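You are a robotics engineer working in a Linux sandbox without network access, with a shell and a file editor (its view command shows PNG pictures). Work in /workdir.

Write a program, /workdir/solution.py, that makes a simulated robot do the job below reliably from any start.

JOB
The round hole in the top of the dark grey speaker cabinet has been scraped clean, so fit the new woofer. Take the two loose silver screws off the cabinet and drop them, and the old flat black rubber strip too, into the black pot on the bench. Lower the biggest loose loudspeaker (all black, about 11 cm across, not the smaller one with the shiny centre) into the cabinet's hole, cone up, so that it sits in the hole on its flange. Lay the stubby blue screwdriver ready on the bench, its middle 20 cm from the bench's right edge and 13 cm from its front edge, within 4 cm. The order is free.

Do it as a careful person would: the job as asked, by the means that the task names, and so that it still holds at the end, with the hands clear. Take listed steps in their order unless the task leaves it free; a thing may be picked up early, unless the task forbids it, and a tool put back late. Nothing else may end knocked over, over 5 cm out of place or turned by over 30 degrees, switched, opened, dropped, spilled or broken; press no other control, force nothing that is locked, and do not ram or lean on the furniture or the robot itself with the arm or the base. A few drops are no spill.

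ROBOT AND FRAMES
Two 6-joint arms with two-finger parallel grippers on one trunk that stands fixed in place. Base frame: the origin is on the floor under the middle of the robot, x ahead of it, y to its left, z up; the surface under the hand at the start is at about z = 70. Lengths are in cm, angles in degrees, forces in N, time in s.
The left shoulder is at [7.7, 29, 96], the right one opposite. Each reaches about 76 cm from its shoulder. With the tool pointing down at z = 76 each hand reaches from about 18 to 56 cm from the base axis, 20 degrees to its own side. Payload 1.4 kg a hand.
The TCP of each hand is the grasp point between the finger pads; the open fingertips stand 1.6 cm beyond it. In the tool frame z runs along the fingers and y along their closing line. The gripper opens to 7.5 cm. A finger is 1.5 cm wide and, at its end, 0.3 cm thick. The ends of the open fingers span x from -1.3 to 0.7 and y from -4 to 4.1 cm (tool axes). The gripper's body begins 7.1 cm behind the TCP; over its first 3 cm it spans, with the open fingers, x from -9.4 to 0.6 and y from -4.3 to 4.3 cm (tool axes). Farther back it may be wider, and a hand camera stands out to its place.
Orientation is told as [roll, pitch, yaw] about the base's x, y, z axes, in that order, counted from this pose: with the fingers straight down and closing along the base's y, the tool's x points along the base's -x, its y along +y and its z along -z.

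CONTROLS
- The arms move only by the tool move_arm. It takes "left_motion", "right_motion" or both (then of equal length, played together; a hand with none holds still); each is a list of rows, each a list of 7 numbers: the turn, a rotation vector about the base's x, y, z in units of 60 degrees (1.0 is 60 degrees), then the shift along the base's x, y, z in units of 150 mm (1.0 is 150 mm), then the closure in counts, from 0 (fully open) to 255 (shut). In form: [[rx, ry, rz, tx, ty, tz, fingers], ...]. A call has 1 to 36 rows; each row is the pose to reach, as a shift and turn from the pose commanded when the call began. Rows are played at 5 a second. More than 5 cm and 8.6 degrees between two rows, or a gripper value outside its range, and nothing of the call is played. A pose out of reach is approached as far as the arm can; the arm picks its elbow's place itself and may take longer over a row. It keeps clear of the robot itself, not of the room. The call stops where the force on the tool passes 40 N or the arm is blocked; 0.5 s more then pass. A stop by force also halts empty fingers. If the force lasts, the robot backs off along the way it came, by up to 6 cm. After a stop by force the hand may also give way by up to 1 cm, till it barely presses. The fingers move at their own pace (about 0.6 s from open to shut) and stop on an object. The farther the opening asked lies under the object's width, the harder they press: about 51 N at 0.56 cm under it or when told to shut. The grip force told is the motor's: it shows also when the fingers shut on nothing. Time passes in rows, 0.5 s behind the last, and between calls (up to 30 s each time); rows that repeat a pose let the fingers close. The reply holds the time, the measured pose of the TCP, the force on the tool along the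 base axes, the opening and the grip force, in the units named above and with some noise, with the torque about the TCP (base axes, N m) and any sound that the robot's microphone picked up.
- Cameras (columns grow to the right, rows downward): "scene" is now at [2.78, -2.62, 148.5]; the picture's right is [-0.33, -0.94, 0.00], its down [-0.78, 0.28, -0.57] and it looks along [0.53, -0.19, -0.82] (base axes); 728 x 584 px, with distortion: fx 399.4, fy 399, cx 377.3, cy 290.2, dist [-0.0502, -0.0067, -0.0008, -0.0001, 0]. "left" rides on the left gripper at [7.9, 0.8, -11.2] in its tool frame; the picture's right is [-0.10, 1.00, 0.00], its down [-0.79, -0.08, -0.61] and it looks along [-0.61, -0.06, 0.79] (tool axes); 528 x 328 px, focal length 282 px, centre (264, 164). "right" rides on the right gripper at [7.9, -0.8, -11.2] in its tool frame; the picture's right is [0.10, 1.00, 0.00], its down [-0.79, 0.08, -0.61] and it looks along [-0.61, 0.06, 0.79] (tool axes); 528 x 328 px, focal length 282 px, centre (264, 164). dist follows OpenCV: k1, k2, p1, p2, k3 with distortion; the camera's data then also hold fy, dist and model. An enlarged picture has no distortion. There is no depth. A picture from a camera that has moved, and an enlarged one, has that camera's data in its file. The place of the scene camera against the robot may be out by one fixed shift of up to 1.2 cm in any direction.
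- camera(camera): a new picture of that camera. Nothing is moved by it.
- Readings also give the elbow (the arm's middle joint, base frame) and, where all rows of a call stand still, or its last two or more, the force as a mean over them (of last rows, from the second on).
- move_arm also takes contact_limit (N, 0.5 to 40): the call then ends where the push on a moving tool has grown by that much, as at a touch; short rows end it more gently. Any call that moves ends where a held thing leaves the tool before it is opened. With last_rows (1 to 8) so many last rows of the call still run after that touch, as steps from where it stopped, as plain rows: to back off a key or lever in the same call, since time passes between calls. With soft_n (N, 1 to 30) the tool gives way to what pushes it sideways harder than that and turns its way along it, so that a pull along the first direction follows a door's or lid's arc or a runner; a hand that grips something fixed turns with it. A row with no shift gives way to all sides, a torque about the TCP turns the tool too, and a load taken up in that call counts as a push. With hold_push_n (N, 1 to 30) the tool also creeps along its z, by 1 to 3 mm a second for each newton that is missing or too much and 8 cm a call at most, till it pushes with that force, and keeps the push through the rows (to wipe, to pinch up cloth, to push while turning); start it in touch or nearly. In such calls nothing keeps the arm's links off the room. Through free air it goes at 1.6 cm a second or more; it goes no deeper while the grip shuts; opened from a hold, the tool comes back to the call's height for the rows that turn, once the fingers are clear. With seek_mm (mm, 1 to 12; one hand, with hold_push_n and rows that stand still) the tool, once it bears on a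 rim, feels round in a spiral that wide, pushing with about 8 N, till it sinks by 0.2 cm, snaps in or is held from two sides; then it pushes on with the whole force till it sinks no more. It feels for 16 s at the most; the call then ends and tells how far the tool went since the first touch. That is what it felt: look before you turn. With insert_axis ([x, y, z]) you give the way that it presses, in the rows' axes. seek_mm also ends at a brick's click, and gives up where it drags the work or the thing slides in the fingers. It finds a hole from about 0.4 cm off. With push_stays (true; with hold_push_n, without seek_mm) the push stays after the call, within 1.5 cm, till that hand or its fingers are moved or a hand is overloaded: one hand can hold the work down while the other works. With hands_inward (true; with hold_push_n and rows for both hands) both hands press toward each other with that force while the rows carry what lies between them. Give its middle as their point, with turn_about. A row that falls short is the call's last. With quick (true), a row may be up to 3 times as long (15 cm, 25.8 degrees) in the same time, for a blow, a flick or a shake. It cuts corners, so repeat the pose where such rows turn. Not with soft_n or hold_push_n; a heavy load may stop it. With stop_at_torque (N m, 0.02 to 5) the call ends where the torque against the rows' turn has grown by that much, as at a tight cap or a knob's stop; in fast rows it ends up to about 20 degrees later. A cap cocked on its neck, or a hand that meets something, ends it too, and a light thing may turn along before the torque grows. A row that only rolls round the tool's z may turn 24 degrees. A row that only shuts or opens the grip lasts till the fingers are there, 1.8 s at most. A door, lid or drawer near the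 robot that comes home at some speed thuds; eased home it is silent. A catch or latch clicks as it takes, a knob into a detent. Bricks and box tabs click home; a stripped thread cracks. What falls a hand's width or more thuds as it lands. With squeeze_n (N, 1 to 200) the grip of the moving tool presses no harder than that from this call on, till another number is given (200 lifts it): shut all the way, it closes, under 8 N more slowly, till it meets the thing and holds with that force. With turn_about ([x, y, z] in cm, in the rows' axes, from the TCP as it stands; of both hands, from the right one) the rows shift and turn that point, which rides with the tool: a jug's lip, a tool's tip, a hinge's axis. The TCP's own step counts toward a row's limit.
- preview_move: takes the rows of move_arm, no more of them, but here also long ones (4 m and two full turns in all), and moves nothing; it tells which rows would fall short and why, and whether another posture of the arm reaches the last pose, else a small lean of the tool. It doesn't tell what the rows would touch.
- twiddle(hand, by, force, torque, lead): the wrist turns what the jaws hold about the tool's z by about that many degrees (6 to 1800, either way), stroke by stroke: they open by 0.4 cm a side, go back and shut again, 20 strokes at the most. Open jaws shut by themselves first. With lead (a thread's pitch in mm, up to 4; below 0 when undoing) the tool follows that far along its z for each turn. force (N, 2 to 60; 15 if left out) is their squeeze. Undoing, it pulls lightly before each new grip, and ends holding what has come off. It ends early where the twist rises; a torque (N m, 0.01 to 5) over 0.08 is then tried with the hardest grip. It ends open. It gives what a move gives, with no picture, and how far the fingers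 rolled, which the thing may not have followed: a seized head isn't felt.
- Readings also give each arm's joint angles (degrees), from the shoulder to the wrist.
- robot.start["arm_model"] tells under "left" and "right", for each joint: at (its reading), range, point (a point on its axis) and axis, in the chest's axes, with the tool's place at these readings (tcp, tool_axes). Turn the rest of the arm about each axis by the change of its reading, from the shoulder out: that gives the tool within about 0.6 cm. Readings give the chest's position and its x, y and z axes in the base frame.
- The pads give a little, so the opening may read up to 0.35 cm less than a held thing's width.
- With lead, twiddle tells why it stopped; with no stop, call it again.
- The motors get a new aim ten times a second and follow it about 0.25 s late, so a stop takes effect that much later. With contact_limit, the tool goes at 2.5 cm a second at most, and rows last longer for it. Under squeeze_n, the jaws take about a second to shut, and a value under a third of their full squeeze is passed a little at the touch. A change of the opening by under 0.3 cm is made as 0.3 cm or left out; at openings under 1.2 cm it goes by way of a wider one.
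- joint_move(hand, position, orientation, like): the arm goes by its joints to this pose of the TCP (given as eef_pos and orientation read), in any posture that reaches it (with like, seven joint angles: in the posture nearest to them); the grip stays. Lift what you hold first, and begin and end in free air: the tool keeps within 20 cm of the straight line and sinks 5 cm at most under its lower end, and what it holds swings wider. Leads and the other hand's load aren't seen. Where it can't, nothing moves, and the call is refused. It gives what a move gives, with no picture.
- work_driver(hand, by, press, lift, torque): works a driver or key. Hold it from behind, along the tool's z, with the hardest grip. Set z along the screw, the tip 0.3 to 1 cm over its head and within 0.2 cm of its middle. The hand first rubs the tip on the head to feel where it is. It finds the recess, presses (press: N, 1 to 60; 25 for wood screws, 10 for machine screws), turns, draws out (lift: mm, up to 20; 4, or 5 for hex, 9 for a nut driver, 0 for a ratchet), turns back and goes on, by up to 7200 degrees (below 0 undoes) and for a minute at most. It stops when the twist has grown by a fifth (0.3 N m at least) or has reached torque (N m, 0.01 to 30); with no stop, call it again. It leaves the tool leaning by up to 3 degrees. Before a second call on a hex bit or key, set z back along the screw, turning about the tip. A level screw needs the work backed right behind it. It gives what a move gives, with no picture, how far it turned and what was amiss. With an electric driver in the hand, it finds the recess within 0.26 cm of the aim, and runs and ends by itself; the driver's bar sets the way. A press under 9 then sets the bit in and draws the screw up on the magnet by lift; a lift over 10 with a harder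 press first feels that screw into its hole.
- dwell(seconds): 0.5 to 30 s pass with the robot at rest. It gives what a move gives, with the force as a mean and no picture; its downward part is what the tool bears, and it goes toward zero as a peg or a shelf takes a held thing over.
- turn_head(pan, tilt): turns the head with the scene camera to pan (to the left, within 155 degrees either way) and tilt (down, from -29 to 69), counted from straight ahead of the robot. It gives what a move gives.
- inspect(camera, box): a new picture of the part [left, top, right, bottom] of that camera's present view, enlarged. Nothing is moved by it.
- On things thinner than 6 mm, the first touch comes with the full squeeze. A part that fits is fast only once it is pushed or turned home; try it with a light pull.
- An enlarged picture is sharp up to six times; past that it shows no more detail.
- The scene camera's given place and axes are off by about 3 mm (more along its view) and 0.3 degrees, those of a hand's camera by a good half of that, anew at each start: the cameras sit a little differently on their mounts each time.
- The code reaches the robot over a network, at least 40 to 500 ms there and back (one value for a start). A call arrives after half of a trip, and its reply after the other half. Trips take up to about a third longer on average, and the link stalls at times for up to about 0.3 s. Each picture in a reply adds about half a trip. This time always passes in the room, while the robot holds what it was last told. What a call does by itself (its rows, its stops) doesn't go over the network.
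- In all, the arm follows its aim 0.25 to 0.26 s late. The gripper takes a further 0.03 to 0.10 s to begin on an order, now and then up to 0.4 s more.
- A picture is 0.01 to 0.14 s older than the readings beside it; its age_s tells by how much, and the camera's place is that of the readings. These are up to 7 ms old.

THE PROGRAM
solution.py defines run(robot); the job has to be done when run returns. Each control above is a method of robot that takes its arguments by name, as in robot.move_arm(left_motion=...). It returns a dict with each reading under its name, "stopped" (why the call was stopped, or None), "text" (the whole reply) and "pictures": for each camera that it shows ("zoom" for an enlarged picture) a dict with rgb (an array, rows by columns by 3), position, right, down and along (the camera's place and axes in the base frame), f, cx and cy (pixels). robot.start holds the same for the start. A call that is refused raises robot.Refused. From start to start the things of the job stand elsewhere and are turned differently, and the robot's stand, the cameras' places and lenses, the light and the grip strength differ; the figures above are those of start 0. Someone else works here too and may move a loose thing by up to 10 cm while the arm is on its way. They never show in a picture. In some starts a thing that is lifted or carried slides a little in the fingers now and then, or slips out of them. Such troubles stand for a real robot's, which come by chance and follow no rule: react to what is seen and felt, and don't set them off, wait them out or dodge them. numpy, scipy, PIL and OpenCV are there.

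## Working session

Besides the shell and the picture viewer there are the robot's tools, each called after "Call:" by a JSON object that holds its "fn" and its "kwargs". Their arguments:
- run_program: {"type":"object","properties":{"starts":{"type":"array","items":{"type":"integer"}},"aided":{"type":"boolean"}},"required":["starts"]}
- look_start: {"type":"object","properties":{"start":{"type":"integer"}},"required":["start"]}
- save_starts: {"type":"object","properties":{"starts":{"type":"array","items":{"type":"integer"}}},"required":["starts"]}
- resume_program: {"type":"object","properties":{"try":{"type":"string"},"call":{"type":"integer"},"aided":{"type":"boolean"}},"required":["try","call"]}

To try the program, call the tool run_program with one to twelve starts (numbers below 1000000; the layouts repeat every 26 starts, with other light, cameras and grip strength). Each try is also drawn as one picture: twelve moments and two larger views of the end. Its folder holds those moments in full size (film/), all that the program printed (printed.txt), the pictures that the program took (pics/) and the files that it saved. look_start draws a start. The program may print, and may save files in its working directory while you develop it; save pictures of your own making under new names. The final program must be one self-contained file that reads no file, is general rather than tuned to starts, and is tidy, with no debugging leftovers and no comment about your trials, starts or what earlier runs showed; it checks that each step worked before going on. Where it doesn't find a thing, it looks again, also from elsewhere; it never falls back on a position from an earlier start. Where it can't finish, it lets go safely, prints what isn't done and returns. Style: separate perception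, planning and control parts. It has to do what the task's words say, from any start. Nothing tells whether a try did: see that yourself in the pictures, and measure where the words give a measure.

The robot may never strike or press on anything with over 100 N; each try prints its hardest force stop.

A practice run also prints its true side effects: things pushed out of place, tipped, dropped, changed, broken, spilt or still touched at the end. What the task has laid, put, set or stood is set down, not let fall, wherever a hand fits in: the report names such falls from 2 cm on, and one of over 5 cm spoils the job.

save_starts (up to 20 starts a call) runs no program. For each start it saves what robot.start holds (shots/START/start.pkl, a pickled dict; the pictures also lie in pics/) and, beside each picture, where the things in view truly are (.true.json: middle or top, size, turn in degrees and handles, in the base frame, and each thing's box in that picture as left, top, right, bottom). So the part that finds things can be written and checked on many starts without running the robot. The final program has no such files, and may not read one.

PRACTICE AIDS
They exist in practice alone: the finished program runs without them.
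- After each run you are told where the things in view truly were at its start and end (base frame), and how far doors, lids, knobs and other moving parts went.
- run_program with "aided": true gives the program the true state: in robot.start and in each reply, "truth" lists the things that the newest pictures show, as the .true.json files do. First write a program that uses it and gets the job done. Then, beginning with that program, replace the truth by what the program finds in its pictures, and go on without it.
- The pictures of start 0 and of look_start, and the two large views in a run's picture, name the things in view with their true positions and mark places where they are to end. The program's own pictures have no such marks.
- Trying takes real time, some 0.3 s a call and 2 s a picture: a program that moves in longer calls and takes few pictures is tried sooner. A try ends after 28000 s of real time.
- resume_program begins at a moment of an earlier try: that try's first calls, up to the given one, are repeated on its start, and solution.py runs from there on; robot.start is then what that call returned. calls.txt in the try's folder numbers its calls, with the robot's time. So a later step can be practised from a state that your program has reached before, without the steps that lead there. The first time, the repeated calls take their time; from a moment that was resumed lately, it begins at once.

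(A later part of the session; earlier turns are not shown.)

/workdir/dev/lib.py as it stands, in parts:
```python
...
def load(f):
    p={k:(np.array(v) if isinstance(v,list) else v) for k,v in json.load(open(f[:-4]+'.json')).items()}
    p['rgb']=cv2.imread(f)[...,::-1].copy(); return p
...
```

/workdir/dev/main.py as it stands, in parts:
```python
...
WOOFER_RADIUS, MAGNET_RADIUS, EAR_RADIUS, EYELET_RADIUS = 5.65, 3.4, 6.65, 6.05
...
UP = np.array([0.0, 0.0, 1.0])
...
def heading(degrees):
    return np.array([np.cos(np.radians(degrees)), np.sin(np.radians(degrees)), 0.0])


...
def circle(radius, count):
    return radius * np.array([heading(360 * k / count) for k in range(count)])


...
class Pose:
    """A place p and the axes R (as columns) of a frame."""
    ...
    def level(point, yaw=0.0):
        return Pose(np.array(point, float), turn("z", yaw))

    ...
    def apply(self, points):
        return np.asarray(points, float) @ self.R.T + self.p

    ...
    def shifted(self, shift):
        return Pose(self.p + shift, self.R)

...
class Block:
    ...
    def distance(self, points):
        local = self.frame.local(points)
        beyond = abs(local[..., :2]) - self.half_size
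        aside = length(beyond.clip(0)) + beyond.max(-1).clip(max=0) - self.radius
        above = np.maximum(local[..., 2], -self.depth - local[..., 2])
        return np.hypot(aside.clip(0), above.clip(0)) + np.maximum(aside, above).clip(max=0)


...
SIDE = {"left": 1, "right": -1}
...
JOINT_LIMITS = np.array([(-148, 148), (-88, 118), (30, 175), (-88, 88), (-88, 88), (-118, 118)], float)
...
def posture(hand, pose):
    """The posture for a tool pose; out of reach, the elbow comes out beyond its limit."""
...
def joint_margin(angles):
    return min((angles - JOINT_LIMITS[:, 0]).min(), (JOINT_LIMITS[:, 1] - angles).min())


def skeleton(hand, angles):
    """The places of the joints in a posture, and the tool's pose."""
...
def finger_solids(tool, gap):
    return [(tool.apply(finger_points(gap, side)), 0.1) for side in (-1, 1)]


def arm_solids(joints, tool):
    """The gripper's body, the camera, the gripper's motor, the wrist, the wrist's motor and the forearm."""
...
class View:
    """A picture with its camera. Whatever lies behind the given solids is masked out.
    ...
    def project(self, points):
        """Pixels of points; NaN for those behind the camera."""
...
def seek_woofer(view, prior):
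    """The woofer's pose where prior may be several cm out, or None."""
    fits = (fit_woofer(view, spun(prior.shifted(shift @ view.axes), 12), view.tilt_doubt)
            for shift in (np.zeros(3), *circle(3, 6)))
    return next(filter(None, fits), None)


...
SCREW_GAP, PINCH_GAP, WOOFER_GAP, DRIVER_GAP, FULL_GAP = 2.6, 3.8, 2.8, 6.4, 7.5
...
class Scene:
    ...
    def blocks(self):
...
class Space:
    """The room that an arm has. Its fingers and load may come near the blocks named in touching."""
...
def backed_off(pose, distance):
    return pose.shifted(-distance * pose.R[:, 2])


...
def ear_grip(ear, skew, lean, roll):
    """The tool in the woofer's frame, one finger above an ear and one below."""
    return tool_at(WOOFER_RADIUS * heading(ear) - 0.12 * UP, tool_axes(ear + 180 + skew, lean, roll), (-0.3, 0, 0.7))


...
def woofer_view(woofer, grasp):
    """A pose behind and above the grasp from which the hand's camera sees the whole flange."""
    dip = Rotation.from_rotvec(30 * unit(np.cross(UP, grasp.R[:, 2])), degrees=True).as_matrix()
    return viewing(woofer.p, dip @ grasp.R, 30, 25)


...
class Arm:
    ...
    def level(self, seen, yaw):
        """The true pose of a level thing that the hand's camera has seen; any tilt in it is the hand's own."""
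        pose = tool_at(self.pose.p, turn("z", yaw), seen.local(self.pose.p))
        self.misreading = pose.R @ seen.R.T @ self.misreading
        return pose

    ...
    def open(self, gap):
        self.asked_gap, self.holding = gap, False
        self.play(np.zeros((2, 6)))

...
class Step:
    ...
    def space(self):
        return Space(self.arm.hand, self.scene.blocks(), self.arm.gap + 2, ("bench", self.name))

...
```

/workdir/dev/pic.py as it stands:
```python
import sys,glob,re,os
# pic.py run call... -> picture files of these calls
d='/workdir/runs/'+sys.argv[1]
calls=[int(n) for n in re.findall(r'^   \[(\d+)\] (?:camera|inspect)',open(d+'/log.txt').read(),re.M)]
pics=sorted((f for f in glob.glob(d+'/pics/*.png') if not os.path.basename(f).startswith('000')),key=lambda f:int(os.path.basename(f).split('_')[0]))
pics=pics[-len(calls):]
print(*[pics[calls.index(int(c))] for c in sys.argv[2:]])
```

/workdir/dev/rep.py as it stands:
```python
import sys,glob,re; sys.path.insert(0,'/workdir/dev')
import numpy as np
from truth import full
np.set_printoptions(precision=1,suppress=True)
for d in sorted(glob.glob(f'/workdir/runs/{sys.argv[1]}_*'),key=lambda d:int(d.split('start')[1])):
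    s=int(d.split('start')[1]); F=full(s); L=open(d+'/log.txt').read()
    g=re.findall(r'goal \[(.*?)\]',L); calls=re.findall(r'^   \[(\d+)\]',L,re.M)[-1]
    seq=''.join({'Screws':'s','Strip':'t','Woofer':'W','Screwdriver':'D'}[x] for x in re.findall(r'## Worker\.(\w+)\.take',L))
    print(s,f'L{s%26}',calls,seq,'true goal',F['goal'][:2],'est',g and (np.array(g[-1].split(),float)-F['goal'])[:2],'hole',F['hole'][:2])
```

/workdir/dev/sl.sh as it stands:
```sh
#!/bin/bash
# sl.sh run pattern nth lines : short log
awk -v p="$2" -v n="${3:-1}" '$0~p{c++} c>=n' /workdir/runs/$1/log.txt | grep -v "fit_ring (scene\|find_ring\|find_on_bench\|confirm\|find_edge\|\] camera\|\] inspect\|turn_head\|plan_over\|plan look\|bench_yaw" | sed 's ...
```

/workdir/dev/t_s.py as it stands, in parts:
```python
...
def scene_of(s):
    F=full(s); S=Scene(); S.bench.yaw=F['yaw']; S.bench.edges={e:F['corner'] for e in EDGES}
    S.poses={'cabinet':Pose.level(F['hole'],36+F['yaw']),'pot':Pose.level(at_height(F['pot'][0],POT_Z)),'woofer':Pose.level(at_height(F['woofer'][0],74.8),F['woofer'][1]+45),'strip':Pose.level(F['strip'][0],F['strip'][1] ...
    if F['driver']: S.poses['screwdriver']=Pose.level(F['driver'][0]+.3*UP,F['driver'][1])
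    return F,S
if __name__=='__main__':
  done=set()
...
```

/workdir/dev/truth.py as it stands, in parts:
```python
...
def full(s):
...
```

Call:
{"fn": "run_program", "kwargs": {"starts": [184,210,170,171,172,173,174,175,176,177], "aided": true}}

```text
start 184: the program ran to its end; ended at 773 s after 317 calls; force stops 0; side effects: none; picture: runs/046_start184/film.png
truly, at the start (base frame, cm): black rubber strip middle [31.9, -1.7, 70.1], turned 88.0 degrees; black pot top [52.3, -16.0, 70.4], turned 13.0 degrees; new four-inch woofer middle [27.7, -22.8, 72.4], turned 159.0 degrees; round woofer hole top [42.5, -47.7, 82.3], turned -99.0 degrees; stubby screwdriver middle [19.1, -38.5, 71.6], turned -93.0 degrees; repair bench top top [68.1, -11.8, 70.0], turned -135.0 degrees; subwoofer cabinet middle [44.8, -48.1, 80.8], turned -99.0 degrees; pink repair ticket middle [39.0, -37.3, 70.1], its own corners [[42.4, -35.6, 70.0], [36.4, -34.6, 70.0], [35.7, -39.1, 70.0], [41.6, -40.0, 70.0]], 100% lying open; low black pot middle [52.3, -16.0, 74.3], turned 13.0 degrees; red speaker wire middle [54.0, -39.2, 72.3]; black speaker wire middle [54.3, -38.9, 72.4]; black flat screwdriver middle [39.4, -64.3, 72.9], turned -128.0 degrees; terminal tag middle [62.3, -24.5, 75.1], turned -85.0 degrees
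truly, at the end (base frame, cm): black rubber strip middle [52.7, -16.2, 70.5], turned 10.0 degrees; new four-inch woofer middle [42.4, -47.4, 84.8], turned 44.0 degrees; stubby screwdriver middle [23.6, -27.5, 71.6], turned -112.0 degrees; repair bench top top [68.1, -11.8, 70.0], turned -135.0 degrees; subwoofer cabinet middle [44.8, -48.1, 80.8], turned -99.0 degrees; black flat screwdriver middle [39.4, -64.3, 72.9], turned -128.0 degrees; pink repair ticket middle [39.0, -37.3, 70.1], its own corners [[42.4, -35.6, 70.0], [36.4, -34.6, 70.0], [35.7, -39.1, 70.0], [41.6, -40.0, 70.0]], 100% lying open
truly, parts that move: iron heat dial turns from 0 (shut) to 240 (open) degrees: 140 at the start, 140 to 140 on the way, 140 at the end; radio volume knob turns from 0 (shut) to 270 (open) degrees: 0 at the start, 0 to 0 on the way, 0 at the end; right bench drawer slides from 0 (shut) to 280 (open) mm: 0 at the start, 0 to 0 on the way, 0 at the end; radio tuning knob turns from 0 (shut) to 270 (open) degrees: 0 at the start, 0 to 0 on the way, 0 at the end; left bench drawer slides from 0 (shut) to 280 (open) mm: 0 at the start, 0 to 0 on the way, 0 at the end; iron socket switch turns from -12 (shut) to 12 (open) degrees: -12 at the start, -12 to -12 on the way, -12 at the end
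strip: it slipped out of the fingers
woofer: it slipped out of the fingers
woofer: it slipped out of the fingers

start 210: the program ran to its end; ended at 596 s after 239 calls; force stops 0; side effects: none; picture: runs/046_start210/film.png
truly, at the start (base frame, cm): black rubber strip middle [31.9, -1.7, 70.1], turned 88.0 degrees; black pot top [52.3, -16.0, 70.4], turned 13.0 degrees; new four-inch woofer middle [27.7, -22.8, 72.4], turned 159.0 degrees; round woofer hole top [42.5, -47.7, 82.3], turned -99.0 degrees; stubby screwdriver middle [19.1, -38.5, 71.6], turned -93.0 degrees; repair bench top top [68.1, -11.8, 70.0], turned -135.0 degrees; subwoofer cabinet middle [44.8, -48.1, 80.8], turned -99.0 degrees; pink repair ticket middle [39.0, -37.3, 70.1], its own corners [[42.4, -35.6, 70.0], [36.4, -34.6, 70.0], [35.7, -39.1, 70.0], [41.6, -40.0, 70.0]], 100% lying open; red speaker wire middle [54.0, -39.2, 72.3]; low black pot middle [52.3, -16.0, 74.3], turned 13.0 degrees; black speaker wire middle [54.3, -38.9, 72.4]; black flat screwdriver middle [39.4, -64.3, 72.9], turned -128.0 degrees
truly, at the end (base frame, cm): black rubber strip middle [52.7, -16.2, 70.5], turned 14.0 degrees; new four-inch woofer middle [42.6, -47.6, 84.8], turned 128.0 degrees; stubby screwdriver middle [22.0, -27.3, 71.6], turned -112.0 degrees; repair bench top top [68.1, -11.8, 70.0], turned -135.0 degrees; subwoofer cabinet middle [44.9, -48.1, 80.8], turned -99.0 degrees; black flat screwdriver middle [39.4, -64.3, 72.9], turned -128.0 degrees; pink repair ticket middle [39.0, -37.3, 70.1], its own corners [[42.4, -35.6, 70.0], [36.4, -34.6, 70.0], [35.7, -39.1, 70.0], [41.6, -40.0, 70.0]], 100% lying open
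truly, parts that move: radio volume knob turns from 0 (shut) to 270 (open) degrees: 0 at the start, 0 to 0 on the way, 0 at the end; radio tuning knob turns from 0 (shut) to 270 (open) degrees: 0 at the start, 0 to 0 on the way, 0 at the end; right bench drawer slides from 0 (shut) to 280 (open) mm: 0 at the start, 0 to 0 on the way, 0 at the end; radio tone knob turns from 0 (shut) to 270 (open) degrees: 0 at the start, 0 to 0 on the way, 0 at the end; left bench drawer slides from 0 (shut) to 280 (open) mm: 0 at the start, 0 to 0 on the way, 0 at the end; lighter key slides from 0 (shut) to 4 (open) mm: -0 at the start, -0 to -0 on the way, -0 at the end; iron socket switch turns from -12 (shut) to 12 (open) degrees: -12 at the start, -12 to -12 on the way, -12 at the end
screw: the fingers shut to 0.0 cm

start 170: the program ran to its end; ended at 502 s after 202 calls; force stops 0; side effects: none; picture: runs/046_start170/film.png
truly, at the start (base frame, cm): black rubber strip middle [35.2, 8.6, 70.1], turned 80.0 degrees; new four-inch woofer middle [26.8, -14.6, 72.4], turned -9.0 degrees; round woofer hole top [63.8, -8.7, 82.3], turned -54.0 degrees; stubby screwdriver middle [43.2, -20.1, 71.6], turned -72.0 degrees; repair bench top top [56.5, 34.8, 70.0], turned -90.0 degrees; low black pot middle [46.7, 23.4, 74.3], turned 87.0 degrees; pink repair ticket middle [54.0, -3.8, 70.1], its own corners [[55.1, -0.2, 70.0], [50.3, -3.8, 70.0], [52.9, -7.4, 70.0], [57.7, -3.9, 70.0]], 100% lying open; subwoofer cabinet middle [65.7, -7.3, 80.8], turned -54.0 degrees; right bench drawer middle [37.5, 18.0, 59.7], slid to 0.0 (shut 0.0, open 28.0)
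truly, at the end (base frame, cm): black rubber strip middle [47.1, 23.5, 70.5], turned 175.0 degrees; new four-inch woofer middle [63.5, -8.4, 84.8], turned 51.0 degrees; stubby screwdriver middle [35.1, -8.4, 71.6], turned -64.0 degrees; repair bench top top [56.5, 34.8, 70.0], turned -90.0 degrees
truly, parts that move: right bench drawer slides from 0 (shut) to 280 (open) mm: 0 at the start, 0 to 0 on the way, 0 at the end; radio volume knob turns from 0 (shut) to 270 (open) degrees: 0 at the start, 0 to 0 on the way, 0 at the end; radio tuning knob turns from 0 (shut) to 270 (open) degrees: 0 at the start, 0 to 0 on the way, 0 at the end; radio tone knob turns from 0 (shut) to 270 (open) degrees: 0 at the start, 0 to 0 on the way, 0 at the end; iron socket switch turns from -12 (shut) to 12 (open) degrees: -12 at the start, -12 to -12 on the way, -12 at the end
strip: the fingers shut to 0.01 cm

start 171: the program ran to its end; ended at 433 s after 159 calls; force stops 0; side effects: none; picture: runs/046_start171/film.png
truly, at the start (base frame, cm): black rubber strip middle [39.9, 12.9, 70.1], turned 117.0 degrees; new four-inch woofer middle [45.0, -0.3, 72.4], turned 18.0 degrees; round woofer hole top [68.8, -3.7, 82.3], turned -54.0 degrees; stubby screwdriver middle [45.9, -13.9, 71.6], turned -87.0 degrees; repair bench top top [61.5, 39.8, 70.0], turned -90.0 degrees; low black pot middle [54.0, 23.1, 74.3], turned -150.0 degrees; iron socket switch middle [27.2, -5.0, 61.1], turned to -12.0 degrees (shut -12.0, open 12.0); right bench drawer middle [42.5, 23.0, 59.7], slid to 0.0 (shut 0.0, open 28.0)
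truly, at the end (base frame, cm): black rubber strip middle [54.5, 23.3, 70.9], turned 176.0 degrees; new four-inch woofer middle [68.7, -3.3, 84.8], turned -7.0 degrees; stubby screwdriver middle [39.9, -3.1, 71.6], turned -84.0 degrees; repair bench top top [61.5, 39.8, 70.0], turned -90.0 degrees
truly, parts that move: iron socket switch turns from -12 (shut) to 12 (open) degrees: -12 at the start, -12 to -12 on the way, -12 at the end; right bench drawer slides from 0 (shut) to 280 (open) mm: 0 at the start, 0 to 0 on the way, 0 at the end; radio volume knob turns from 0 (shut) to 270 (open) degrees: 0 at the start, 0 to 0 on the way, 0 at the end; radio tuning knob turns from 0 (shut) to 270 (open) degrees: 0 at the start, 0 to 0 on the way, 0 at the end; radio tone knob turns from 0 (shut) to 270 (open) degrees: 0 at the start, 0 to 0 on the way, 0 at the end

start 172: the program ran to its end; ended at 782 s after 421 calls; force stops 0; side effects: none; picture: runs/046_start172/film.png
truly, at the start (base frame, cm): black rubber strip middle [31.3, 19.2, 70.1], turned -64.0 degrees; black pot top [44.4, 13.8, 70.4], turned -77.0 degrees; new four-inch woofer middle [35.0, -7.1, 72.4], turned -165.0 degrees; round woofer hole top [58.8, -8.7, 82.3], turned -54.0 degrees; stubby screwdriver middle [36.3, -18.2, 71.6], turned -178.0 degrees; repair bench top top [51.5, 34.8, 70.0], turned -90.0 degrees; low black pot middle [44.4, 13.8, 74.3], turned -77.0 degrees; terminal tag middle [56.4, 21.8, 75.1], turned -40.0 degrees; pink repair ticket middle [49.0, -3.8, 70.1], its own corners [[50.1, -0.2, 70.0], [45.3, -3.8, 70.0], [47.9, -7.4, 70.0], [52.7, -3.9, 70.0]], 100% lying open; subwoofer cabinet middle [60.7, -7.3, 80.8], turned -54.0 degrees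; amplifier board middle [55.6, 29.7, 76.6], turned -90.0 degrees; three-inch woofer middle [59.9, 24.4, 76.7], turned -78.0 degrees; short cream wire middle [60.9, 20.1, 75.1], turned -90.0 degrees; radio volume knob middle [54.1, 41.0, 80.6], turned to 0.0 degrees (shut 0.0, open 270.0); black speaker wire middle [60.9, 5.8, 72.4]; radio tuning knob middle [54.1, 43.3, 80.6], turned to 0.0 degrees (shut 0.0, open 270.0)
truly, at the end (base frame, cm): black rubber strip middle [44.5, 13.3, 70.5], turned -33.0 degrees; black pot top [44.4, 13.8, 70.4], turned -77.0 degrees; new four-inch woofer middle [31.6, -3.2, 72.4], turned -168.0 degrees; round woofer hole top [58.8, -8.7, 82.3], turned -54.0 degrees; stubby screwdriver middle [36.3, -18.2, 71.6], turned -178.0 degrees; repair bench top top [51.5, 34.8, 70.0], turned -90.0 degrees
truly, parts that move: radio volume knob turns from 0 (shut) to 270 (open) degrees: 0 at the start, 0 to 0 on the way, 0 at the end; radio tuning knob turns from 0 (shut) to 270 (open) degrees: 0 at the start, 0 to 0 on the way, 0 at the end; radio tone knob turns from 0 (shut) to 270 (open) degrees: 0 at the start, 0 to 0 on the way, 0 at the end
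woofer: the fingers shut to 0.0 cm
woofer: no way to reach it
woofer: no way to reach it
woofer: no way to reach it
woofer: no way to reach it
screwdriver: no way to reach it
screwdriver: no way to reach it
screwdriver: no way to reach it
screwdriver: no way to reach it
woofer: no way to reach it
woofer: no way to reach it
woofer: no way to reach it
woofer: no way to reach it
woofer: no way to reach it
screwdriver: no way to reach it
screwdriver: no way to reach it
screwdriver: no way to reach it
screwdriver: no way to reach it
woofer: no way to reach it
woofer: no way to reach it
woofer: no way to reach it
woofer: no way to reach it
woofer: no way to reach it
screwdriver: no way to reach it
screwdriver: no way to reach it
CUT

start 173: the program ran to its end; ended at 328 s after 157 calls; force stops 0; side effects: none; picture: runs/046_start173/film.png
truly, at the start (base frame, cm): black rubber strip middle [38.3, 22.8, 70.1], turned -24.0 degrees; new four-inch woofer middle [32.4, 8.4, 72.4], turned -173.0 degrees; stubby screwdriver middle [46.0, -12.2, 71.6], turned 76.0 degrees; repair bench top top [61.5, 39.8, 70.0], turned -90.0 degrees; low black pot middle [45.9, 11.5, 74.3], turned 87.0 degrees; iron socket switch middle [27.2, -5.0, 61.1], turned to -12.0 degrees (shut -12.0, open 12.0); right bench drawer middle [42.5, 23.0, 59.7], slid to 0.0 (shut 0.0, open 28.0)
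truly, at the end (base frame, cm): black rubber strip middle [48.1, 10.0, 73.5], turned -13.0 degrees; black pot top [46.1, 10.4, 70.4], turned 90.0 degrees; new four-inch woofer middle [68.3, -3.8, 84.8], turned -125.0 degrees; stubby screwdriver middle [40.2, -2.8, 71.6], turned 82.0 degrees; repair bench top top [61.5, 39.8, 70.0], turned -90.0 degrees
truly, parts that move: iron socket switch turns from -12 (shut) to 12 (open) degrees: -12 at the start, -12 to -12 on the way, -12 at the end; right bench drawer slides from 0 (shut) to 280 (open) mm: 0 at the start, 0 to 0 on the way, 0 at the end; radio volume knob turns from 0 (shut) to 270 (open) degrees: 0 at the start, 0 to 0 on the way, 0 at the end; lighter key slides from 0 (shut) to 4 (open) mm: -0 at the start, -0 to -0 on the way, -0 at the end; radio tuning knob turns from 0 (shut) to 270 (open) degrees: 0 at the start, 0 to 0 on the way, 0 at the end; radio tone knob turns from 0 (shut) to 270 (open) degrees: 0 at the start, 0 to 0 on the way, 0 at the end

start 174: the program ran to its end; ended at 387 s after 161 calls; force stops 0; side effects: none; picture: runs/046_start174/film.png
truly, at the start (base frame, cm): black rubber strip middle [39.0, 20.6, 70.1], turned -139.0 degrees; new four-inch woofer middle [46.7, 2.2, 72.4], turned 74.0 degrees; round woofer hole top [68.8, -3.7, 82.3], turned -54.0 degrees; stubby screwdriver middle [44.5, -13.7, 71.6], turned 107.0 degrees; low black pot middle [54.8, 24.8, 74.3], turned -12.0 degrees; iron socket switch middle [27.2, -5.0, 61.1], turned to -12.0 degrees (shut -12.0, open 12.0); right bench drawer middle [42.5, 23.0, 59.7], slid to 0.0 (shut 0.0, open 28.0); pink repair ticket middle [59.0, 1.2, 70.1], its own corners [[60.1, 4.8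, 70.0], [55.3, 1.2, 70.0], [57.9, -2.4, 70.0], [62.7, 1.1, 70.0]], 100% lying open
truly, at the end (base frame, cm): black rubber strip middle [55.2, 24.4, 70.5], turned 5.0 degrees; new four-inch woofer middle [68.4, -3.4, 84.8], turned 80.0 degrees; stubby screwdriver middle [40.7, -2.5, 71.6], turned 115.0 degrees; repair bench top top [61.5, 39.8, 70.0], turned -90.0 degrees
truly, parts that move: iron socket switch turns from -12 (shut) to 12 (open) degrees: -12 at the start, -12 to -12 on the way, -12 at the end; right bench drawer slides from 0 (shut) to 280 (open) mm: 0 at the start, 0 to 0 on the way, 0 at the end; radio volume knob turns from 0 (shut) to 270 (open) degrees: 0 at the start, 0 to 0 on the way, 0 at the end; radio tuning knob turns from 0 (shut) to 270 (open) degrees: 0 at the start, 0 to 0 on the way, 0 at the end; radio tone knob turns from 0 (shut) to 270 (open) degrees: 0 at the start, 0 to 0 on the way, 0 at the end; left bench drawer slides from 0 (shut) to 280 (open) mm: 0 at the start, 0 to 0 on the way, 0 at the end

start 175: the program ran to its end; ended at 404 s after 175 calls; force stops 0; side effects: none; picture: runs/046_start175/film.png
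truly, at the start (base frame, cm): black rubber strip middle [37.5, 22.0, 70.1], turned 170.0 degrees; new four-inch woofer middle [34.9, 3.4, 72.4], turned 104.0 degrees; stubby screwdriver middle [44.1, -11.8, 71.6], turned 157.0 degrees; repair bench top top [61.5, 39.8, 70.0], turned -90.0 degrees; low black pot middle [50.6, 25.3, 74.3], turned -59.0 degrees; iron socket switch middle [27.2, -5.0, 61.1], turned to -12.0 degrees (shut -12.0, open 12.0); pink repair ticket middle [59.0, 1.2, 70.1], its own corners [[60.1, 4.8, 70.0], [55.3, 1.2, 70.0], [57.9, -2.4, 70.0], [62.7, 1.1, 70.0]], 100% lying open; right bench drawer middle [42.5, 23.0, 59.7], slid to 0.0 (shut 0.0, open 28.0)
truly, at the end (base frame, cm): black rubber strip middle [52.2, 24.4, 74.0], turned -150.0 degrees; new four-inch woofer middle [68.3, -3.6, 84.8], turned 149.0 degrees; stubby screwdriver middle [39.2, -2.0, 71.6], turned 141.0 degrees; repair bench top top [61.5, 39.8, 70.0], turned -90.0 degrees
truly, parts that move: iron socket switch turns from -12 (shut) to 12 (open) degrees: -12 at the start, -12 to -12 on the way, -12 at the end; right bench drawer slides from 0 (shut) to 280 (open) mm: 0 at the start, 0 to 0 on the way, 0 at the end; radio volume knob turns from 0 (shut) to 270 (open) degrees: 0 at the start, 0 to 0 on the way, 0 at the end; radio tuning knob turns from 0 (shut) to 270 (open) degrees: 0 at the start, 0 to 0 on the way, 0 at the end; radio tone knob turns from 0 (shut) to 270 (open) degrees: 0 at the start, 0 to 0 on the way, 0 at the end
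strip: the fingers shut to 0.02 cm

start 176: the program ran to its end; ended at 423 s after 182 calls; force stops 0; side effects: none; picture: runs/046_start176/film.png
truly, at the start (base frame, cm): black rubber strip middle [33.3, 3.0, 70.1], turned -105.0 degrees; new four-inch woofer middle [43.1, -0.6, 72.4], turned -94.0 degrees; round woofer hole top [63.8, -3.7, 82.3], turned -54.0 degrees; stubby screwdriver middle [44.4, -13.1, 71.6], turned 21.0 degrees; repair bench top top [56.5, 39.8, 70.0], turned -90.0 degrees; low black pot middle [48.9, 20.5, 74.3], turned -6.0 degrees; pink repair ticket middle [54.0, 1.2, 70.1], its own corners [[55.1, 4.8, 70.0], [50.3, 1.2, 70.0], [52.9, -2.4, 70.0], [57.7, 1.1, 70.0]], 100% lying open; subwoofer cabinet middle [65.7, -2.3, 80.8], turned -54.0 degrees
truly, at the end (base frame, cm): black rubber strip middle [49.4, 20.4, 70.9], turned -10.0 degrees; old screw middle [51.3, 20.6, 70.7], turned -92.0 degrees; new four-inch woofer middle [63.6, -3.3, 84.8], turned -107.0 degrees; stubby screwdriver middle [32.4, -3.1, 71.6], turned 49.0 degrees; repair bench top top [56.5, 39.8, 70.0], turned -90.0 degrees
truly, parts that move: right bench drawer slides from 0 (shut) to 280 (open) mm: 0 at the start, 0 to 0 on the way, 0 at the end; radio volume knob turns from 0 (shut) to 270 (open) degrees: 0 at the start, 0 to 0 on the way, 0 at the end; radio tuning knob turns from 0 (shut) to 270 (open) degrees: 0 at the start, 0 to 0 on the way, 0 at the end; radio tone knob turns from 0 (shut) to 270 (open) degrees: 0 at the start, 0 to 0 on the way, 0 at the end

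start 177: the program ran to its end; ended at 476 s after 184 calls; force stops 0; side effects: none; picture: runs/046_start177/film.png
truly, at the start (base frame, cm): black rubber strip middle [34.7, 22.8, 70.1], turned 72.0 degrees; new four-inch woofer middle [41.1, 0.4, 72.4], turned -103.0 degrees; round woofer hole top [63.8, -3.7, 82.3], turned -54.0 degrees; stubby screwdriver middle [39.8, -14.8, 71.6], turned -99.0 degrees; repair bench top top [56.5, 39.8, 70.0], turned -90.0 degrees; low black pot middle [48.7, 29.8, 74.3], turned 72.0 degrees; iron socket switch middle [22.2, -5.0, 61.1], turned to -12.0 degrees (shut -12.0, open 12.0); pink repair ticket middle [54.0, 1.2, 70.1], its own corners [[55.1, 4.8, 70.0], [50.3, 1.2, 70.0], [52.9, -2.4, 70.0], [57.7, 1.1, 70.0]], 100% lying open; right bench drawer middle [37.5, 23.0, 59.7], slid to 0.0 (shut 0.0, open 28.0); amplifier board middle [60.6, 34.7, 76.6], turned -90.0 degrees; subwoofer cabinet middle [65.7, -2.3, 80.8], turned -54.0 degrees; three-inch woofer middle [64.9, 29.4, 76.7], turned -78.0 degrees
truly, at the end (base frame, cm): black rubber strip middle [49.1, 29.4, 70.5], turned 166.0 degrees; old screw middle [51.9, 30.4, 70.6], turned -131.0 degrees; new four-inch woofer middle [63.4, -3.4, 84.8], turned -104.0 degrees; stubby screwdriver middle [35.4, -3.4, 71.6], turned -94.0 degrees; repair bench top top [56.5, 39.8, 70.0], turned -90.0 degrees
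truly, parts that move: iron socket switch turns from -12 (shut) to 12 (open) degrees: -12 at the start, -12 to -12 on the way, -12 at the end; right bench drawer slides from 0 (shut) to 280 (open) mm: 0 at the start, 0 to 0 on the way, 0 at the end; radio volume knob turns from 0 (shut) to 270 (open) degrees: 0 at the start, 0 to 0 on the way, 0 at the end; radio tuning knob turns from 0 (shut) to 270 (open) degrees: 0 at the start, 0 to 0 on the way, 0 at the end; radio tone knob turns from 0 (shut) to 270 (open) degrees: 0 at the start, 0 to 0 on the way, 0 at the end; radio mode slider slides from 0 (shut) to 12 (open) mm: 0 at the start, 0 to 0 on the way, 0 at the end; left bench drawer slides from 0 (shut) to 280 (open) mm: 0 at the start, 0 to 0 on the way, 0 at the end
```

```bash
cd /workdir; python3 dev/rep.py 046; bash dev/sl.sh 046_start172 "Woofer.done" 1 50 150
```

```text
170 L14 202 ssttWD true goal [34.  -7.2] est [0.9 1.3] hole [63.8 -8.7]
171 L15 159 sstWD true goal [39.  -2.2] est [1. 0.] hole [68.8 -3.7]
172 L16 421 sstWWWWWDDDDWWWWWDDDDWWWWWDD true goal [29.  -7.2] est [ 0.2 -1. ] hole [58.8 -8.7]
173 L17 157 sstWD true goal [39.  -2.2] est [0.8 0.7] hole [68.8 -3.7]
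174 L18 161 sstWD true goal [39.  -2.2] est [-0.5  1.1] hole [68.8 -3.7]
175 L19 175 ssttWD true goal [39.  -2.2] est [-1.  -0.3] hole [68.8 -3.7]
176 L20 182 sstWD true goal [34.  -2.2] est [ 0.7 -0.8] hole [63.8 -3.7]
177 L21 184 sstWD true goal [34.  -2.2] est [-1.9 -0.6] hole [63.8 -3.7]
184 L2 317 ssttWWWDD true goal [ 22.5 -25.6] est [ 0.8 -0.8] hole [ 42.5 -47.7]
210 L2 239 ssstWWD true goal [ 22.5 -25.6] est [ 0.5 -1. ] hole [ 42.5 -47.7]
## Woofer.done
 fit_woofer (scene <[34.39 -7.92 74.8] y0 t0.0> 0.30) -> <[34.46 -7.94 74.69] y-30 t0.1>
## Woofer.take
 plan reach it (11.90 (right <[-0.09 -6.29 0.28] y-160 t125.0> 20 90 [0. 0. 1.]))
 [101] r 2r [0. 0. 0.] -> [14.84 -51.97 104.05] az-69/22 F [0.7, -0.7, -0.2] gap 7.5 
 [102] r 25r [13.52 38.35 -15.25] -> [28.48 -13.79 89.01] az81/24 F [-1.8, -1.7, 0.5] gap 7.5 
 fit_woofer (right <[34.46 -7.94 74.8] y-30 t0.0> 3.00) -> <[35.57 -6.16 75.03] y-26 t3.8>
 [105] r 2r [0. 0. 0.] -> [28.51 -13.75 88.99] az85/24 F [-0.2, -0.3, 0.4] gap 2.83 
 [106] r 17r [2.83 -0.79 -12.6] -> [31.36 -14.43 76.39] az81/54 F [0.2, 0.1, 2.6] gap 2.83 
 [107] r 9r [0.81 2.58 -1.6] -> [31.78 -11.9 75.04] az81/55 F [-1.7, -1.2, 2.2] gap 2.83 
 [108] r 2r [0. 0. 0.] -> [31.84 -11.95 74.91] az81/55 F [-1.3, 0.0, 2.0] gap 1.43 
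 [109] r 5r [0.36 2.24 2.84] -> [32.27 -9.66 77.34] az81/56 F [2.4, -1.0, -3.0] gap 0.0 squeeze_n
 !! Woofer.take the fingers shut to 0.0 cm
## Step.let_go
 [110] r 2r [0. 0. 0.] -> [32.22 -9.7 77.37] az81/56 F [1.8, 0.1, -3.0] gap 1.01 
 [111] r 10r [-0.36 -3.3 5.88] -> [31.71 -12.97 82.94] az81/55 F [-0.7, 1.9, -3.7] gap 1.01 
## Woofer.done
 [112] r 28r [-16.97 -38.77 21.49] -> [15.05 -51.64 104.54] az-66/23 F [0.5, 1.7, -3.3] gap 1.01 
 TRUE new four-inch woofer [31.6, -3.2, 72.4] -168.0 0
 fit_woofer (scene <[30.89 -4.09 74.8] y0 t0.0> 0.30) -> <[31.05 -4.06 74.63] y-32 t0.0>
## Woofer.take
 plan reach it None
 !! Woofer.take no way to reach it
## Step.let_go
## Woofer.done
 fit_woofer (scene <[30.89 -4.09 74.8] y0 t0.0> 0.30) -> <[31.05 -4.06 74.64] y-32 t0.0>
## Woofer.take
 plan reach it None
 !! Woofer.take no way to reach it
## Step.let_go
## Woofer.done
 fit_woofer (scene <[30.89 -4.09 74.8] y0 t0.0> 0.30) -> <[31.04 -4.06 74.65] y-32 t0.0>
## Woofer.take
 plan reach it None
 !! Woofer.take no way to reach it
## Step.let_go
## Woofer.done
 fit_woofer (scene <[30.89 -4.09 74.8] y0 t0.0> 0.30) -> <[31.06 -4.06 74.61] y-32 t0.1>
## Woofer.take
 plan reach it None
 !! Woofer.take no way to reach it
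## Step.let_go
## Woofer.done
 fit_woofer (scene <[30.89 -4.09 74.8] y0 t0.0> 0.30) -> <[31.04 -4.06 74.65] y-32 t0.0>
#### FINISHED woofer False 225.7 goal None yaw 0.3794441223144531
## Screwdriver.done
 fit_woofer (scene <[30.89 -4.09 74.8] y0 t0.0> 0.30) -> <[31.05 -4.06 74.64] y-32 t0.0>
 [148] r 2r [0. 0. 0.] -> [14.96 -51.72 104.79] az-67/23 F [0.8, -1.2, -0.6] gap 7.5 
 [149] r 22r [19.92 17.54 -7.09] -> [34.71 -34.11 97.83] az-40/7 F [-3.7, -0.6, -0.6] gap 7.5 
 [150] r 22r [-8.11 29.71 -9.16] -> [26.82 -4.51 89.02] az-75/14 F [-0.2, -2.0, 0.2] gap 7.5 
```

```bash
cd /workdir && cat dev/mont.py | head -20; python3 dev/pic.py 046_start172 103 104; ls runs/046_start172/film | head -20; grep -n "TRUE new" runs/046_start172/log.txt | head; sed -n '100,112p' runs/046_start172/calls.txt | cut -c1-100; cat runs/046_start172/pics/$(basename $(python3 dev/pic.py 046_start172 104) .png).json | head -c 600
```

```text
import sys,cv2,numpy as np
# mont.py out cols width gamma files...
out,cols,w,g=sys.argv[1],int(sys.argv[2]),int(sys.argv[3]),float(sys.argv[4])
ims=[]
for f in sys.argv[5:]:
    i=cv2.imread(f); i=cv2.resize(i,(w,int(i.shape[0]*w/i.shape[1])),interpolation=cv2.INTER_AREA if w<i.shape[1] else cv2.INTER_CUBIC)
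    i=(255*(i/255.)**g).astype(np.uint8)
    cv2.putText(i,f.replace('runs/','').replace('pics/','')[-34:],(4,14),0,.45,(0,255,255),1); ims.append(i)
while len(ims)%cols: ims.append(np.zeros((2,w,3),np.uint8))
rows=[]
for k in range(0,len(ims),cols):
    r=ims[k:k+cols]; h=max(i.shape[0] for i in r)
    rows.append(np.hstack([np.pad(i,((0,h-i.shape[0]),(0,0),(0,0))) for i in r]))
cv2.imwrite(out,np.vstack(rows))
/workdir/runs/046_start172/pics/127_right.png /workdir/runs/046_start172/pics/128_zoom.png
00_0s.png
01_95s.png
02_226s.png
03_379s.png
04_452s.png
05_514s.png
06_563s.png
07_631s.png
08_671s.png
09_696s.png
10_740s.png
11_782s.png
270:       TRUE new four-inch woofer [31.6, -3.2, 72.4] -168.0 0
100 192.1 s inspect
101 197.3 s move_arm
102 203.0 s move_arm
103 203.2 s camera
104 203.5 s inspect
105 205.3 s move_arm
106 209.6 s move_arm
107 212.1 s move_arm
108 213.4 s move_arm
109 215.2 s move_arm
110 216.5 s move_arm
111 219.3 s move_arm
112 225.7 s move_arm
{"position": [19.83, -17.77, 99.0], "right": [0.065, 0.9084, 0.4131], "down": [0.7477, -0.3184, 0.5826], "along": [0.6608, 0.271, -0.6999], "f": 436.4, "cx": 266.3, "cy": 253.9, "age_s": 0.042}
```

```bash
cd /workdir && cat > /tmp/v.py <<'E'
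import sys,json; sys.path.insert(0,'/workdir/dev')
from main import *
np.set_printoptions(precision=2,suppress=True)
f='/workdir/runs/046_start172/pics/128_zoom'
P=json.load(open(f+'.json')); im=cv2.imread(f+'.png'); P['rgb']=im[...,::-1]
v=View('right',P,[],(3.0,1.5))
w=seek_woofer(v,Pose.level((34.46,-7.94,74.8),-30)); print(w.p,w.yaw,w.R[:,2])
im=cv2.resize((255*(im/255.)**.7).astype(np.uint8),None,fx=2,fy=2)
for p in v.project(w.apply(circle(EYELET_RADIUS,4))): cv2.circle(im,tuple((2*p).astype(int)),14,(0,0,255),1)
cv2.imwrite('/tmp/m.png',im)
g=Pose.level(w.p,-30)@ear_grip(270,20,55,90); print(g.p)
E
python3 /tmp/v.py; cat dev/x5.py | head -30
```

```text
[35.57 -6.16 75.03] -25.721148234214336 [-0.07  0.    1.  ]
[ 32.35 -11.57  75.31]
def run(robot):
    r=robot.inspect(camera='left',box=[150,70,380,213])
    print([ (t['centre'],t.get('tilt')) for t in r['truth'] if 'old screw' in t['name']])
    w=Worker(robot); w.inspect(np.array(robot.start['left_eef_pos']),6)
```

View /tmp/m.png

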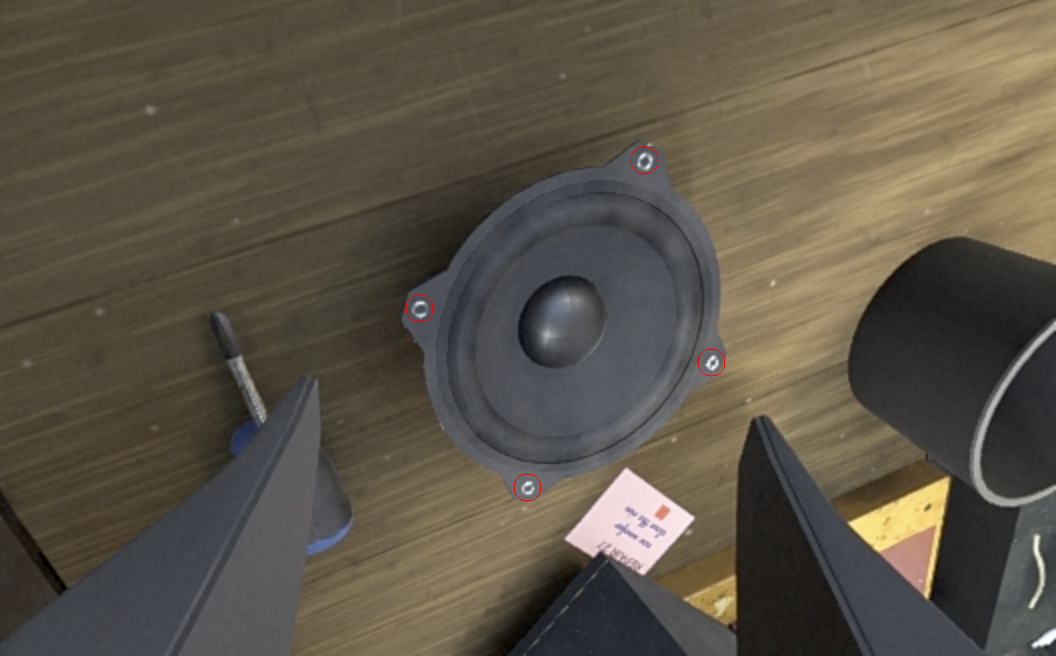

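```bash
cd /workdir && cat > dev/t_why.py <<'E'
import sys; sys.path.insert(0,'/workdir/dev')
from t_s import *
def why(space,pose):
    q=posture(space.hand,pose); m=joint_margin(q)
    if m<=2:
        k=np.minimum(q-JOINT_LIMITS[:,0],JOINT_LIMITS[:,1]-q).argmin(); return (m-2)/5,f'j{k}={q[k]:.0f}'
    joints,tool=skeleton(space.hand,q); best=(9,'')
    for i,(pts,r) in enumerate(arm_solids(joints,tool)+finger_solids(tool,space.gap)):
        for n,b in space.blocks.items():
            if i>=6 and n in space.touching: continue
            d=(b.distance(pts)-r).min(); best=min(best,(d,f"{'body cam motor wrist wmotor fore fing fing'.split()[i]}-{n}{d:.1f}"))
    return best
if __name__=='__main__':
    F,S=scene_of(16); W=S.poses['woofer']=Pose.level((31.05,-4.06,74.8),-32)
    for k in('pot','screwdriver','cabinet'): S.poses[k]=S.poses[k].shifted(np.array([-.55,-.85,0]))
    R=[]
    for hand,skew,roll,ear,lean in product(SIDE,range(-50,51,10),(-90,90),range(0,360,90),range(40,81,10)):
        sp=Space(hand,S.blocks(),WOOFER_GAP,('woofer',)); g=W@ear_grip(ear,skew,lean,roll)
        a=why(sp,g)
        if a[0]<-1: continue
        o=[a,why(sp,backed_off(g,3)),why(sp,g.shifted(5*UP+2*heading(0))),why(sp,g.shifted(10*UP+4*heading(0))),why(replace(sp,gap=7.5),woofer_view(W,g))]
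        R.append((min(x[0] for x in o[:4]),hand[0],skew,roll,ear,lean,[x[1] if x[0]<.1 else '' for x in o]))
    for r in sorted(R,reverse=True)[:40]: print(f'{r[0]:.1f}',*r[1:])
E
python3 dev/t_why.py
```

```text
2.8 r 50 90 270 40 ['', '', '', '', '']
2.6 r 50 90 270 50 ['', '', '', '', '']
1.7 r 40 90 270 50 ['', '', '', '', '']
1.6 l 50 90 90 50 ['', '', '', '', '']
1.5 r 40 90 270 40 ['', '', '', '', '']
1.3 l -10 -90 90 40 ['', '', '', '', '']
1.3 l 0 -90 90 40 ['', '', '', '', '']
1.1 r 50 90 270 60 ['', '', '', '', '']
1.1 l 10 -90 90 40 ['', '', '', '', '']
1.0 r 40 90 270 60 ['', '', '', '', '']
0.4 r -50 90 0 60 ['', '', '', '', '']
0.4 r 50 90 270 70 ['', '', '', '', '']
0.2 r 40 90 270 70 ['', '', '', '', '']
0.2 r -50 90 0 50 ['', '', '', '', '']
0.0 l 20 -90 90 40 ['body-pot0.0', '', '', '', '']
0.0 r 30 90 270 40 ['cam-plate0.1', 'cam-plate0.0', '', '', '']
-0.0 r 30 90 270 50 ['cam-plate0.0', 'cam-plate-0.0', '', '', '']
-0.1 r 30 90 270 60 ['cam-plate0.0', 'cam-plate-0.1', '', '', '']
-0.1 l 50 90 90 40 ['', '', '', 'j5=117', '']
-0.1 r -50 90 0 40 ['wmotor-cabinet-0.1', '', '', '', '']
-0.4 l 40 90 90 70 ['j3=-88', 'j3=-87', '', '', 'j5=134']
-0.4 l -50 90 180 60 ['j3=-87', 'j3=-88', '', '', 'j5=130']
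-0.6 l 50 90 90 60 ['wrist-plate-0.6', 'wrist-plate-0.4', '', '', 'j5=116']
-0.6 l 10 -90 90 50 ['body-pot-0.6', 'body-pot-0.5', '', '', '']
-0.6 l 0 -90 90 50 ['body-pot-0.6', 'body-pot-0.5', '', '', '']
-0.6 l -10 -90 90 50 ['body-pot-0.6', 'body-pot-0.5', '', 'j3=87', '']
-0.6 l 20 -90 90 50 ['body-pot-0.6', 'fing-pot-0.6', '', '', '']
-0.6 r 30 90 270 70 ['body-screwdriver-0.6', '', '', '', '']
-0.8 r -30 90 270 50 ['j3=-88', 'j2=177', 'cam-plate-0.8', '', '']
-0.9 l -50 -90 180 70 ['j3=-87', 'j3=-86', 'cam-plate-0.9', '', '']
-0.9 l 50 -90 90 40 ['body-pot-0.9', '', '', '', '']
-0.9 l 40 -90 90 40 ['body-pot-0.9', '', '', '', '']
-0.9 l 30 -90 90 40 ['body-pot-0.9', '', '', '', '']
-1.0 r -20 90 270 50 ['j3=-87', 'j2=176', 'cam-plate-1.0', '', '']
-1.0 r 0 -90 270 50 ['j3=-88', 'j2=177', 'body-plate-1.0', '', '']
-1.2 r 20 90 270 70 ['body-screwdriver-0.6', 'cam-plate-1.2', '', '', '']
-1.2 r 30 90 270 80 ['body-screwdriver-0.6', 'fing-screwdriver-1.2', '', '', '']
-1.3 l 40 90 90 60 ['j5=119', 'j5=123', 'j5=121', 'j5=123', 'j5=130']
-1.4 r -10 90 180 70 ['j5=-117', 'j3=90', 'j5=-120', 'j5=-123', 'j5=-145']
-1.6 r 0 90 180 80 ['j3=87', 'j3=94', 'j3=89', 'j3=92', 'j5=-143']
```

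```bash
cd /workdir && for d in runs/0[234]*; do [ -f $d/log.txt ] && grep -q "not where it was" $d/log.txt && { echo -n "${d#runs/} "; grep -m1 "not where it was" $d/log.txt | sed 's/.*Worker.//; s/ is not.*//' | tr '\n' ' '; grep -m1 -B4 -A14 "not where it was" $d/log.txt | grep TRUE | head -1 | sed 's/  */ /g'; echo; }; done | grep . | cut -c1-110
```

```text
021_start54 Woofer.take it 
021_start64 Screwdriver.take it 
025_start61 Screwdriver.take it 
028_start78 Screws.take it 
044_start152 Screws.take the cabinet 
```

```bash
cd /workdir && for d in runs/036* runs/040* runs/042* runs/046*; do grep -q "fingers shut" $d/log.txt && { echo -n "${d#runs/} "; grep "fingers shut\|TRUE [bns]\|slipped" $d/log.txt | grep -A1 "fingers shut" | sed 's/  */ /g; s/!! Worker.//; s/the fingers shut to//; s/TRUE black rubber//' | tr '\n' ' ' | cut -c1-260; python3 -c "
import sys; sys.path.insert(0,'dev')
from truth import full
print('  start strip',full(${d##*start})['strip'])"; }; done
```

```text
036_start130  Screwdriver.take  0.0 cm  TRUE stubby screwdriver [49.5, -14.8, 71.6] -104.0 64 
  start strip (array([35. ,  5.2, 70.1]), -161.0)
036_start132  Screws.take  0.0 cm   strip [49.3, -16.4, 85.5] 22.0 42 --  Screwdriver.take  0.0 cm  Screwdriver.take  0.0 cm  Screwdriver.take  0.0 cm  Screwdriver.take  0.0 cm 
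  start strip (array([31.9, -1.7, 70.1]), 88.0)
036_start137  Strip.take  0.0 cm   strip [22.4, 11.3, 70.1] -22.0 0 
  start strip (array([22.7, 11.7, 70.1]), -10.0)
036_start138  Strip.take  0.0 cm   strip [31.5, 10.5, 70.1] 29.0 180 
  start strip (array([30.6, 18.1, 70.1]), 1.0)
040_start142  Strip.take  0.0 cm   strip [42.2, 21.2, 70.1] 120.0 0  Strip.take  0.0 cm   strip [42.6, 21.0, 70.1] 114.0 0 
  start strip (array([33.9, 19.9, 70.1]), 128.0)
040_start144  Strip.take  0.0 cm   strip [26.3, 11.3, 70.1] 70.0 0 
  start strip (array([35.2,  8.6, 70.1]), 80.0)
040_start146  Screwdriver.take  0.0 cm  TRUE stubby screwdriver [35.3, -18.3, 71.6] -166.0 0 
  start strip (array([31.3, 19.2, 70.1]), -64.0)
042_start149  Strip.take  0.0 cm   strip [35.4, 13.6, 70.1] 159.0 0  Strip.take  0.0 cm  Strip.take  0.0 cm   strip [35.5, 13.8, 70.1] 161.0 0 
  start strip (array([37.5, 22. , 70.1]), 170.0)
042_start152  Screws.take  0.0 cm   strip [46.7, 21.5, 87.0] 164.0 40 
  start strip (array([38.1, 24.4, 70.1]), -167.0)
042_start154  Screws.take  0.0 cm  TRUE subwoofer cabinet [70.7, -2.4, 80.8] -54.0 0  Screws.take  0.0 cm  Screws.take  0.0 cm  Screws.take  0.0 cm   strip [49.4, 29.5, 85.6] -177.0 40 
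  start strip (array([42.7, 17.8, 70.1]), 160.0)
046_start170  Strip.take  0.01 cm   strip [28.5, 7.5, 70.1] 72.0 0 
  start strip (array([35.2,  8.6, 70.1]), 80.0)
046_start172  Woofer.take  0.0 cm  TRUE new four-inch woofer [31.6, -3.2, 72.4] -168.0 0 
  start strip (array([31.3, 19.2, 70.1]), -64.0)
046_start175  Strip.take  0.02 cm   strip [37.5, 21.9, 70.1] 170.0 0 
  start strip (array([37.5, 22. , 70.1]), 170.0)
046_start210  Screws.take  0.0 cm  TRUE subwoofer cabinet [44.9, -48.1, 80.8] -99.0 0 
  start strip (array([31.9, -1.7, 70.1]), 88.0)
```

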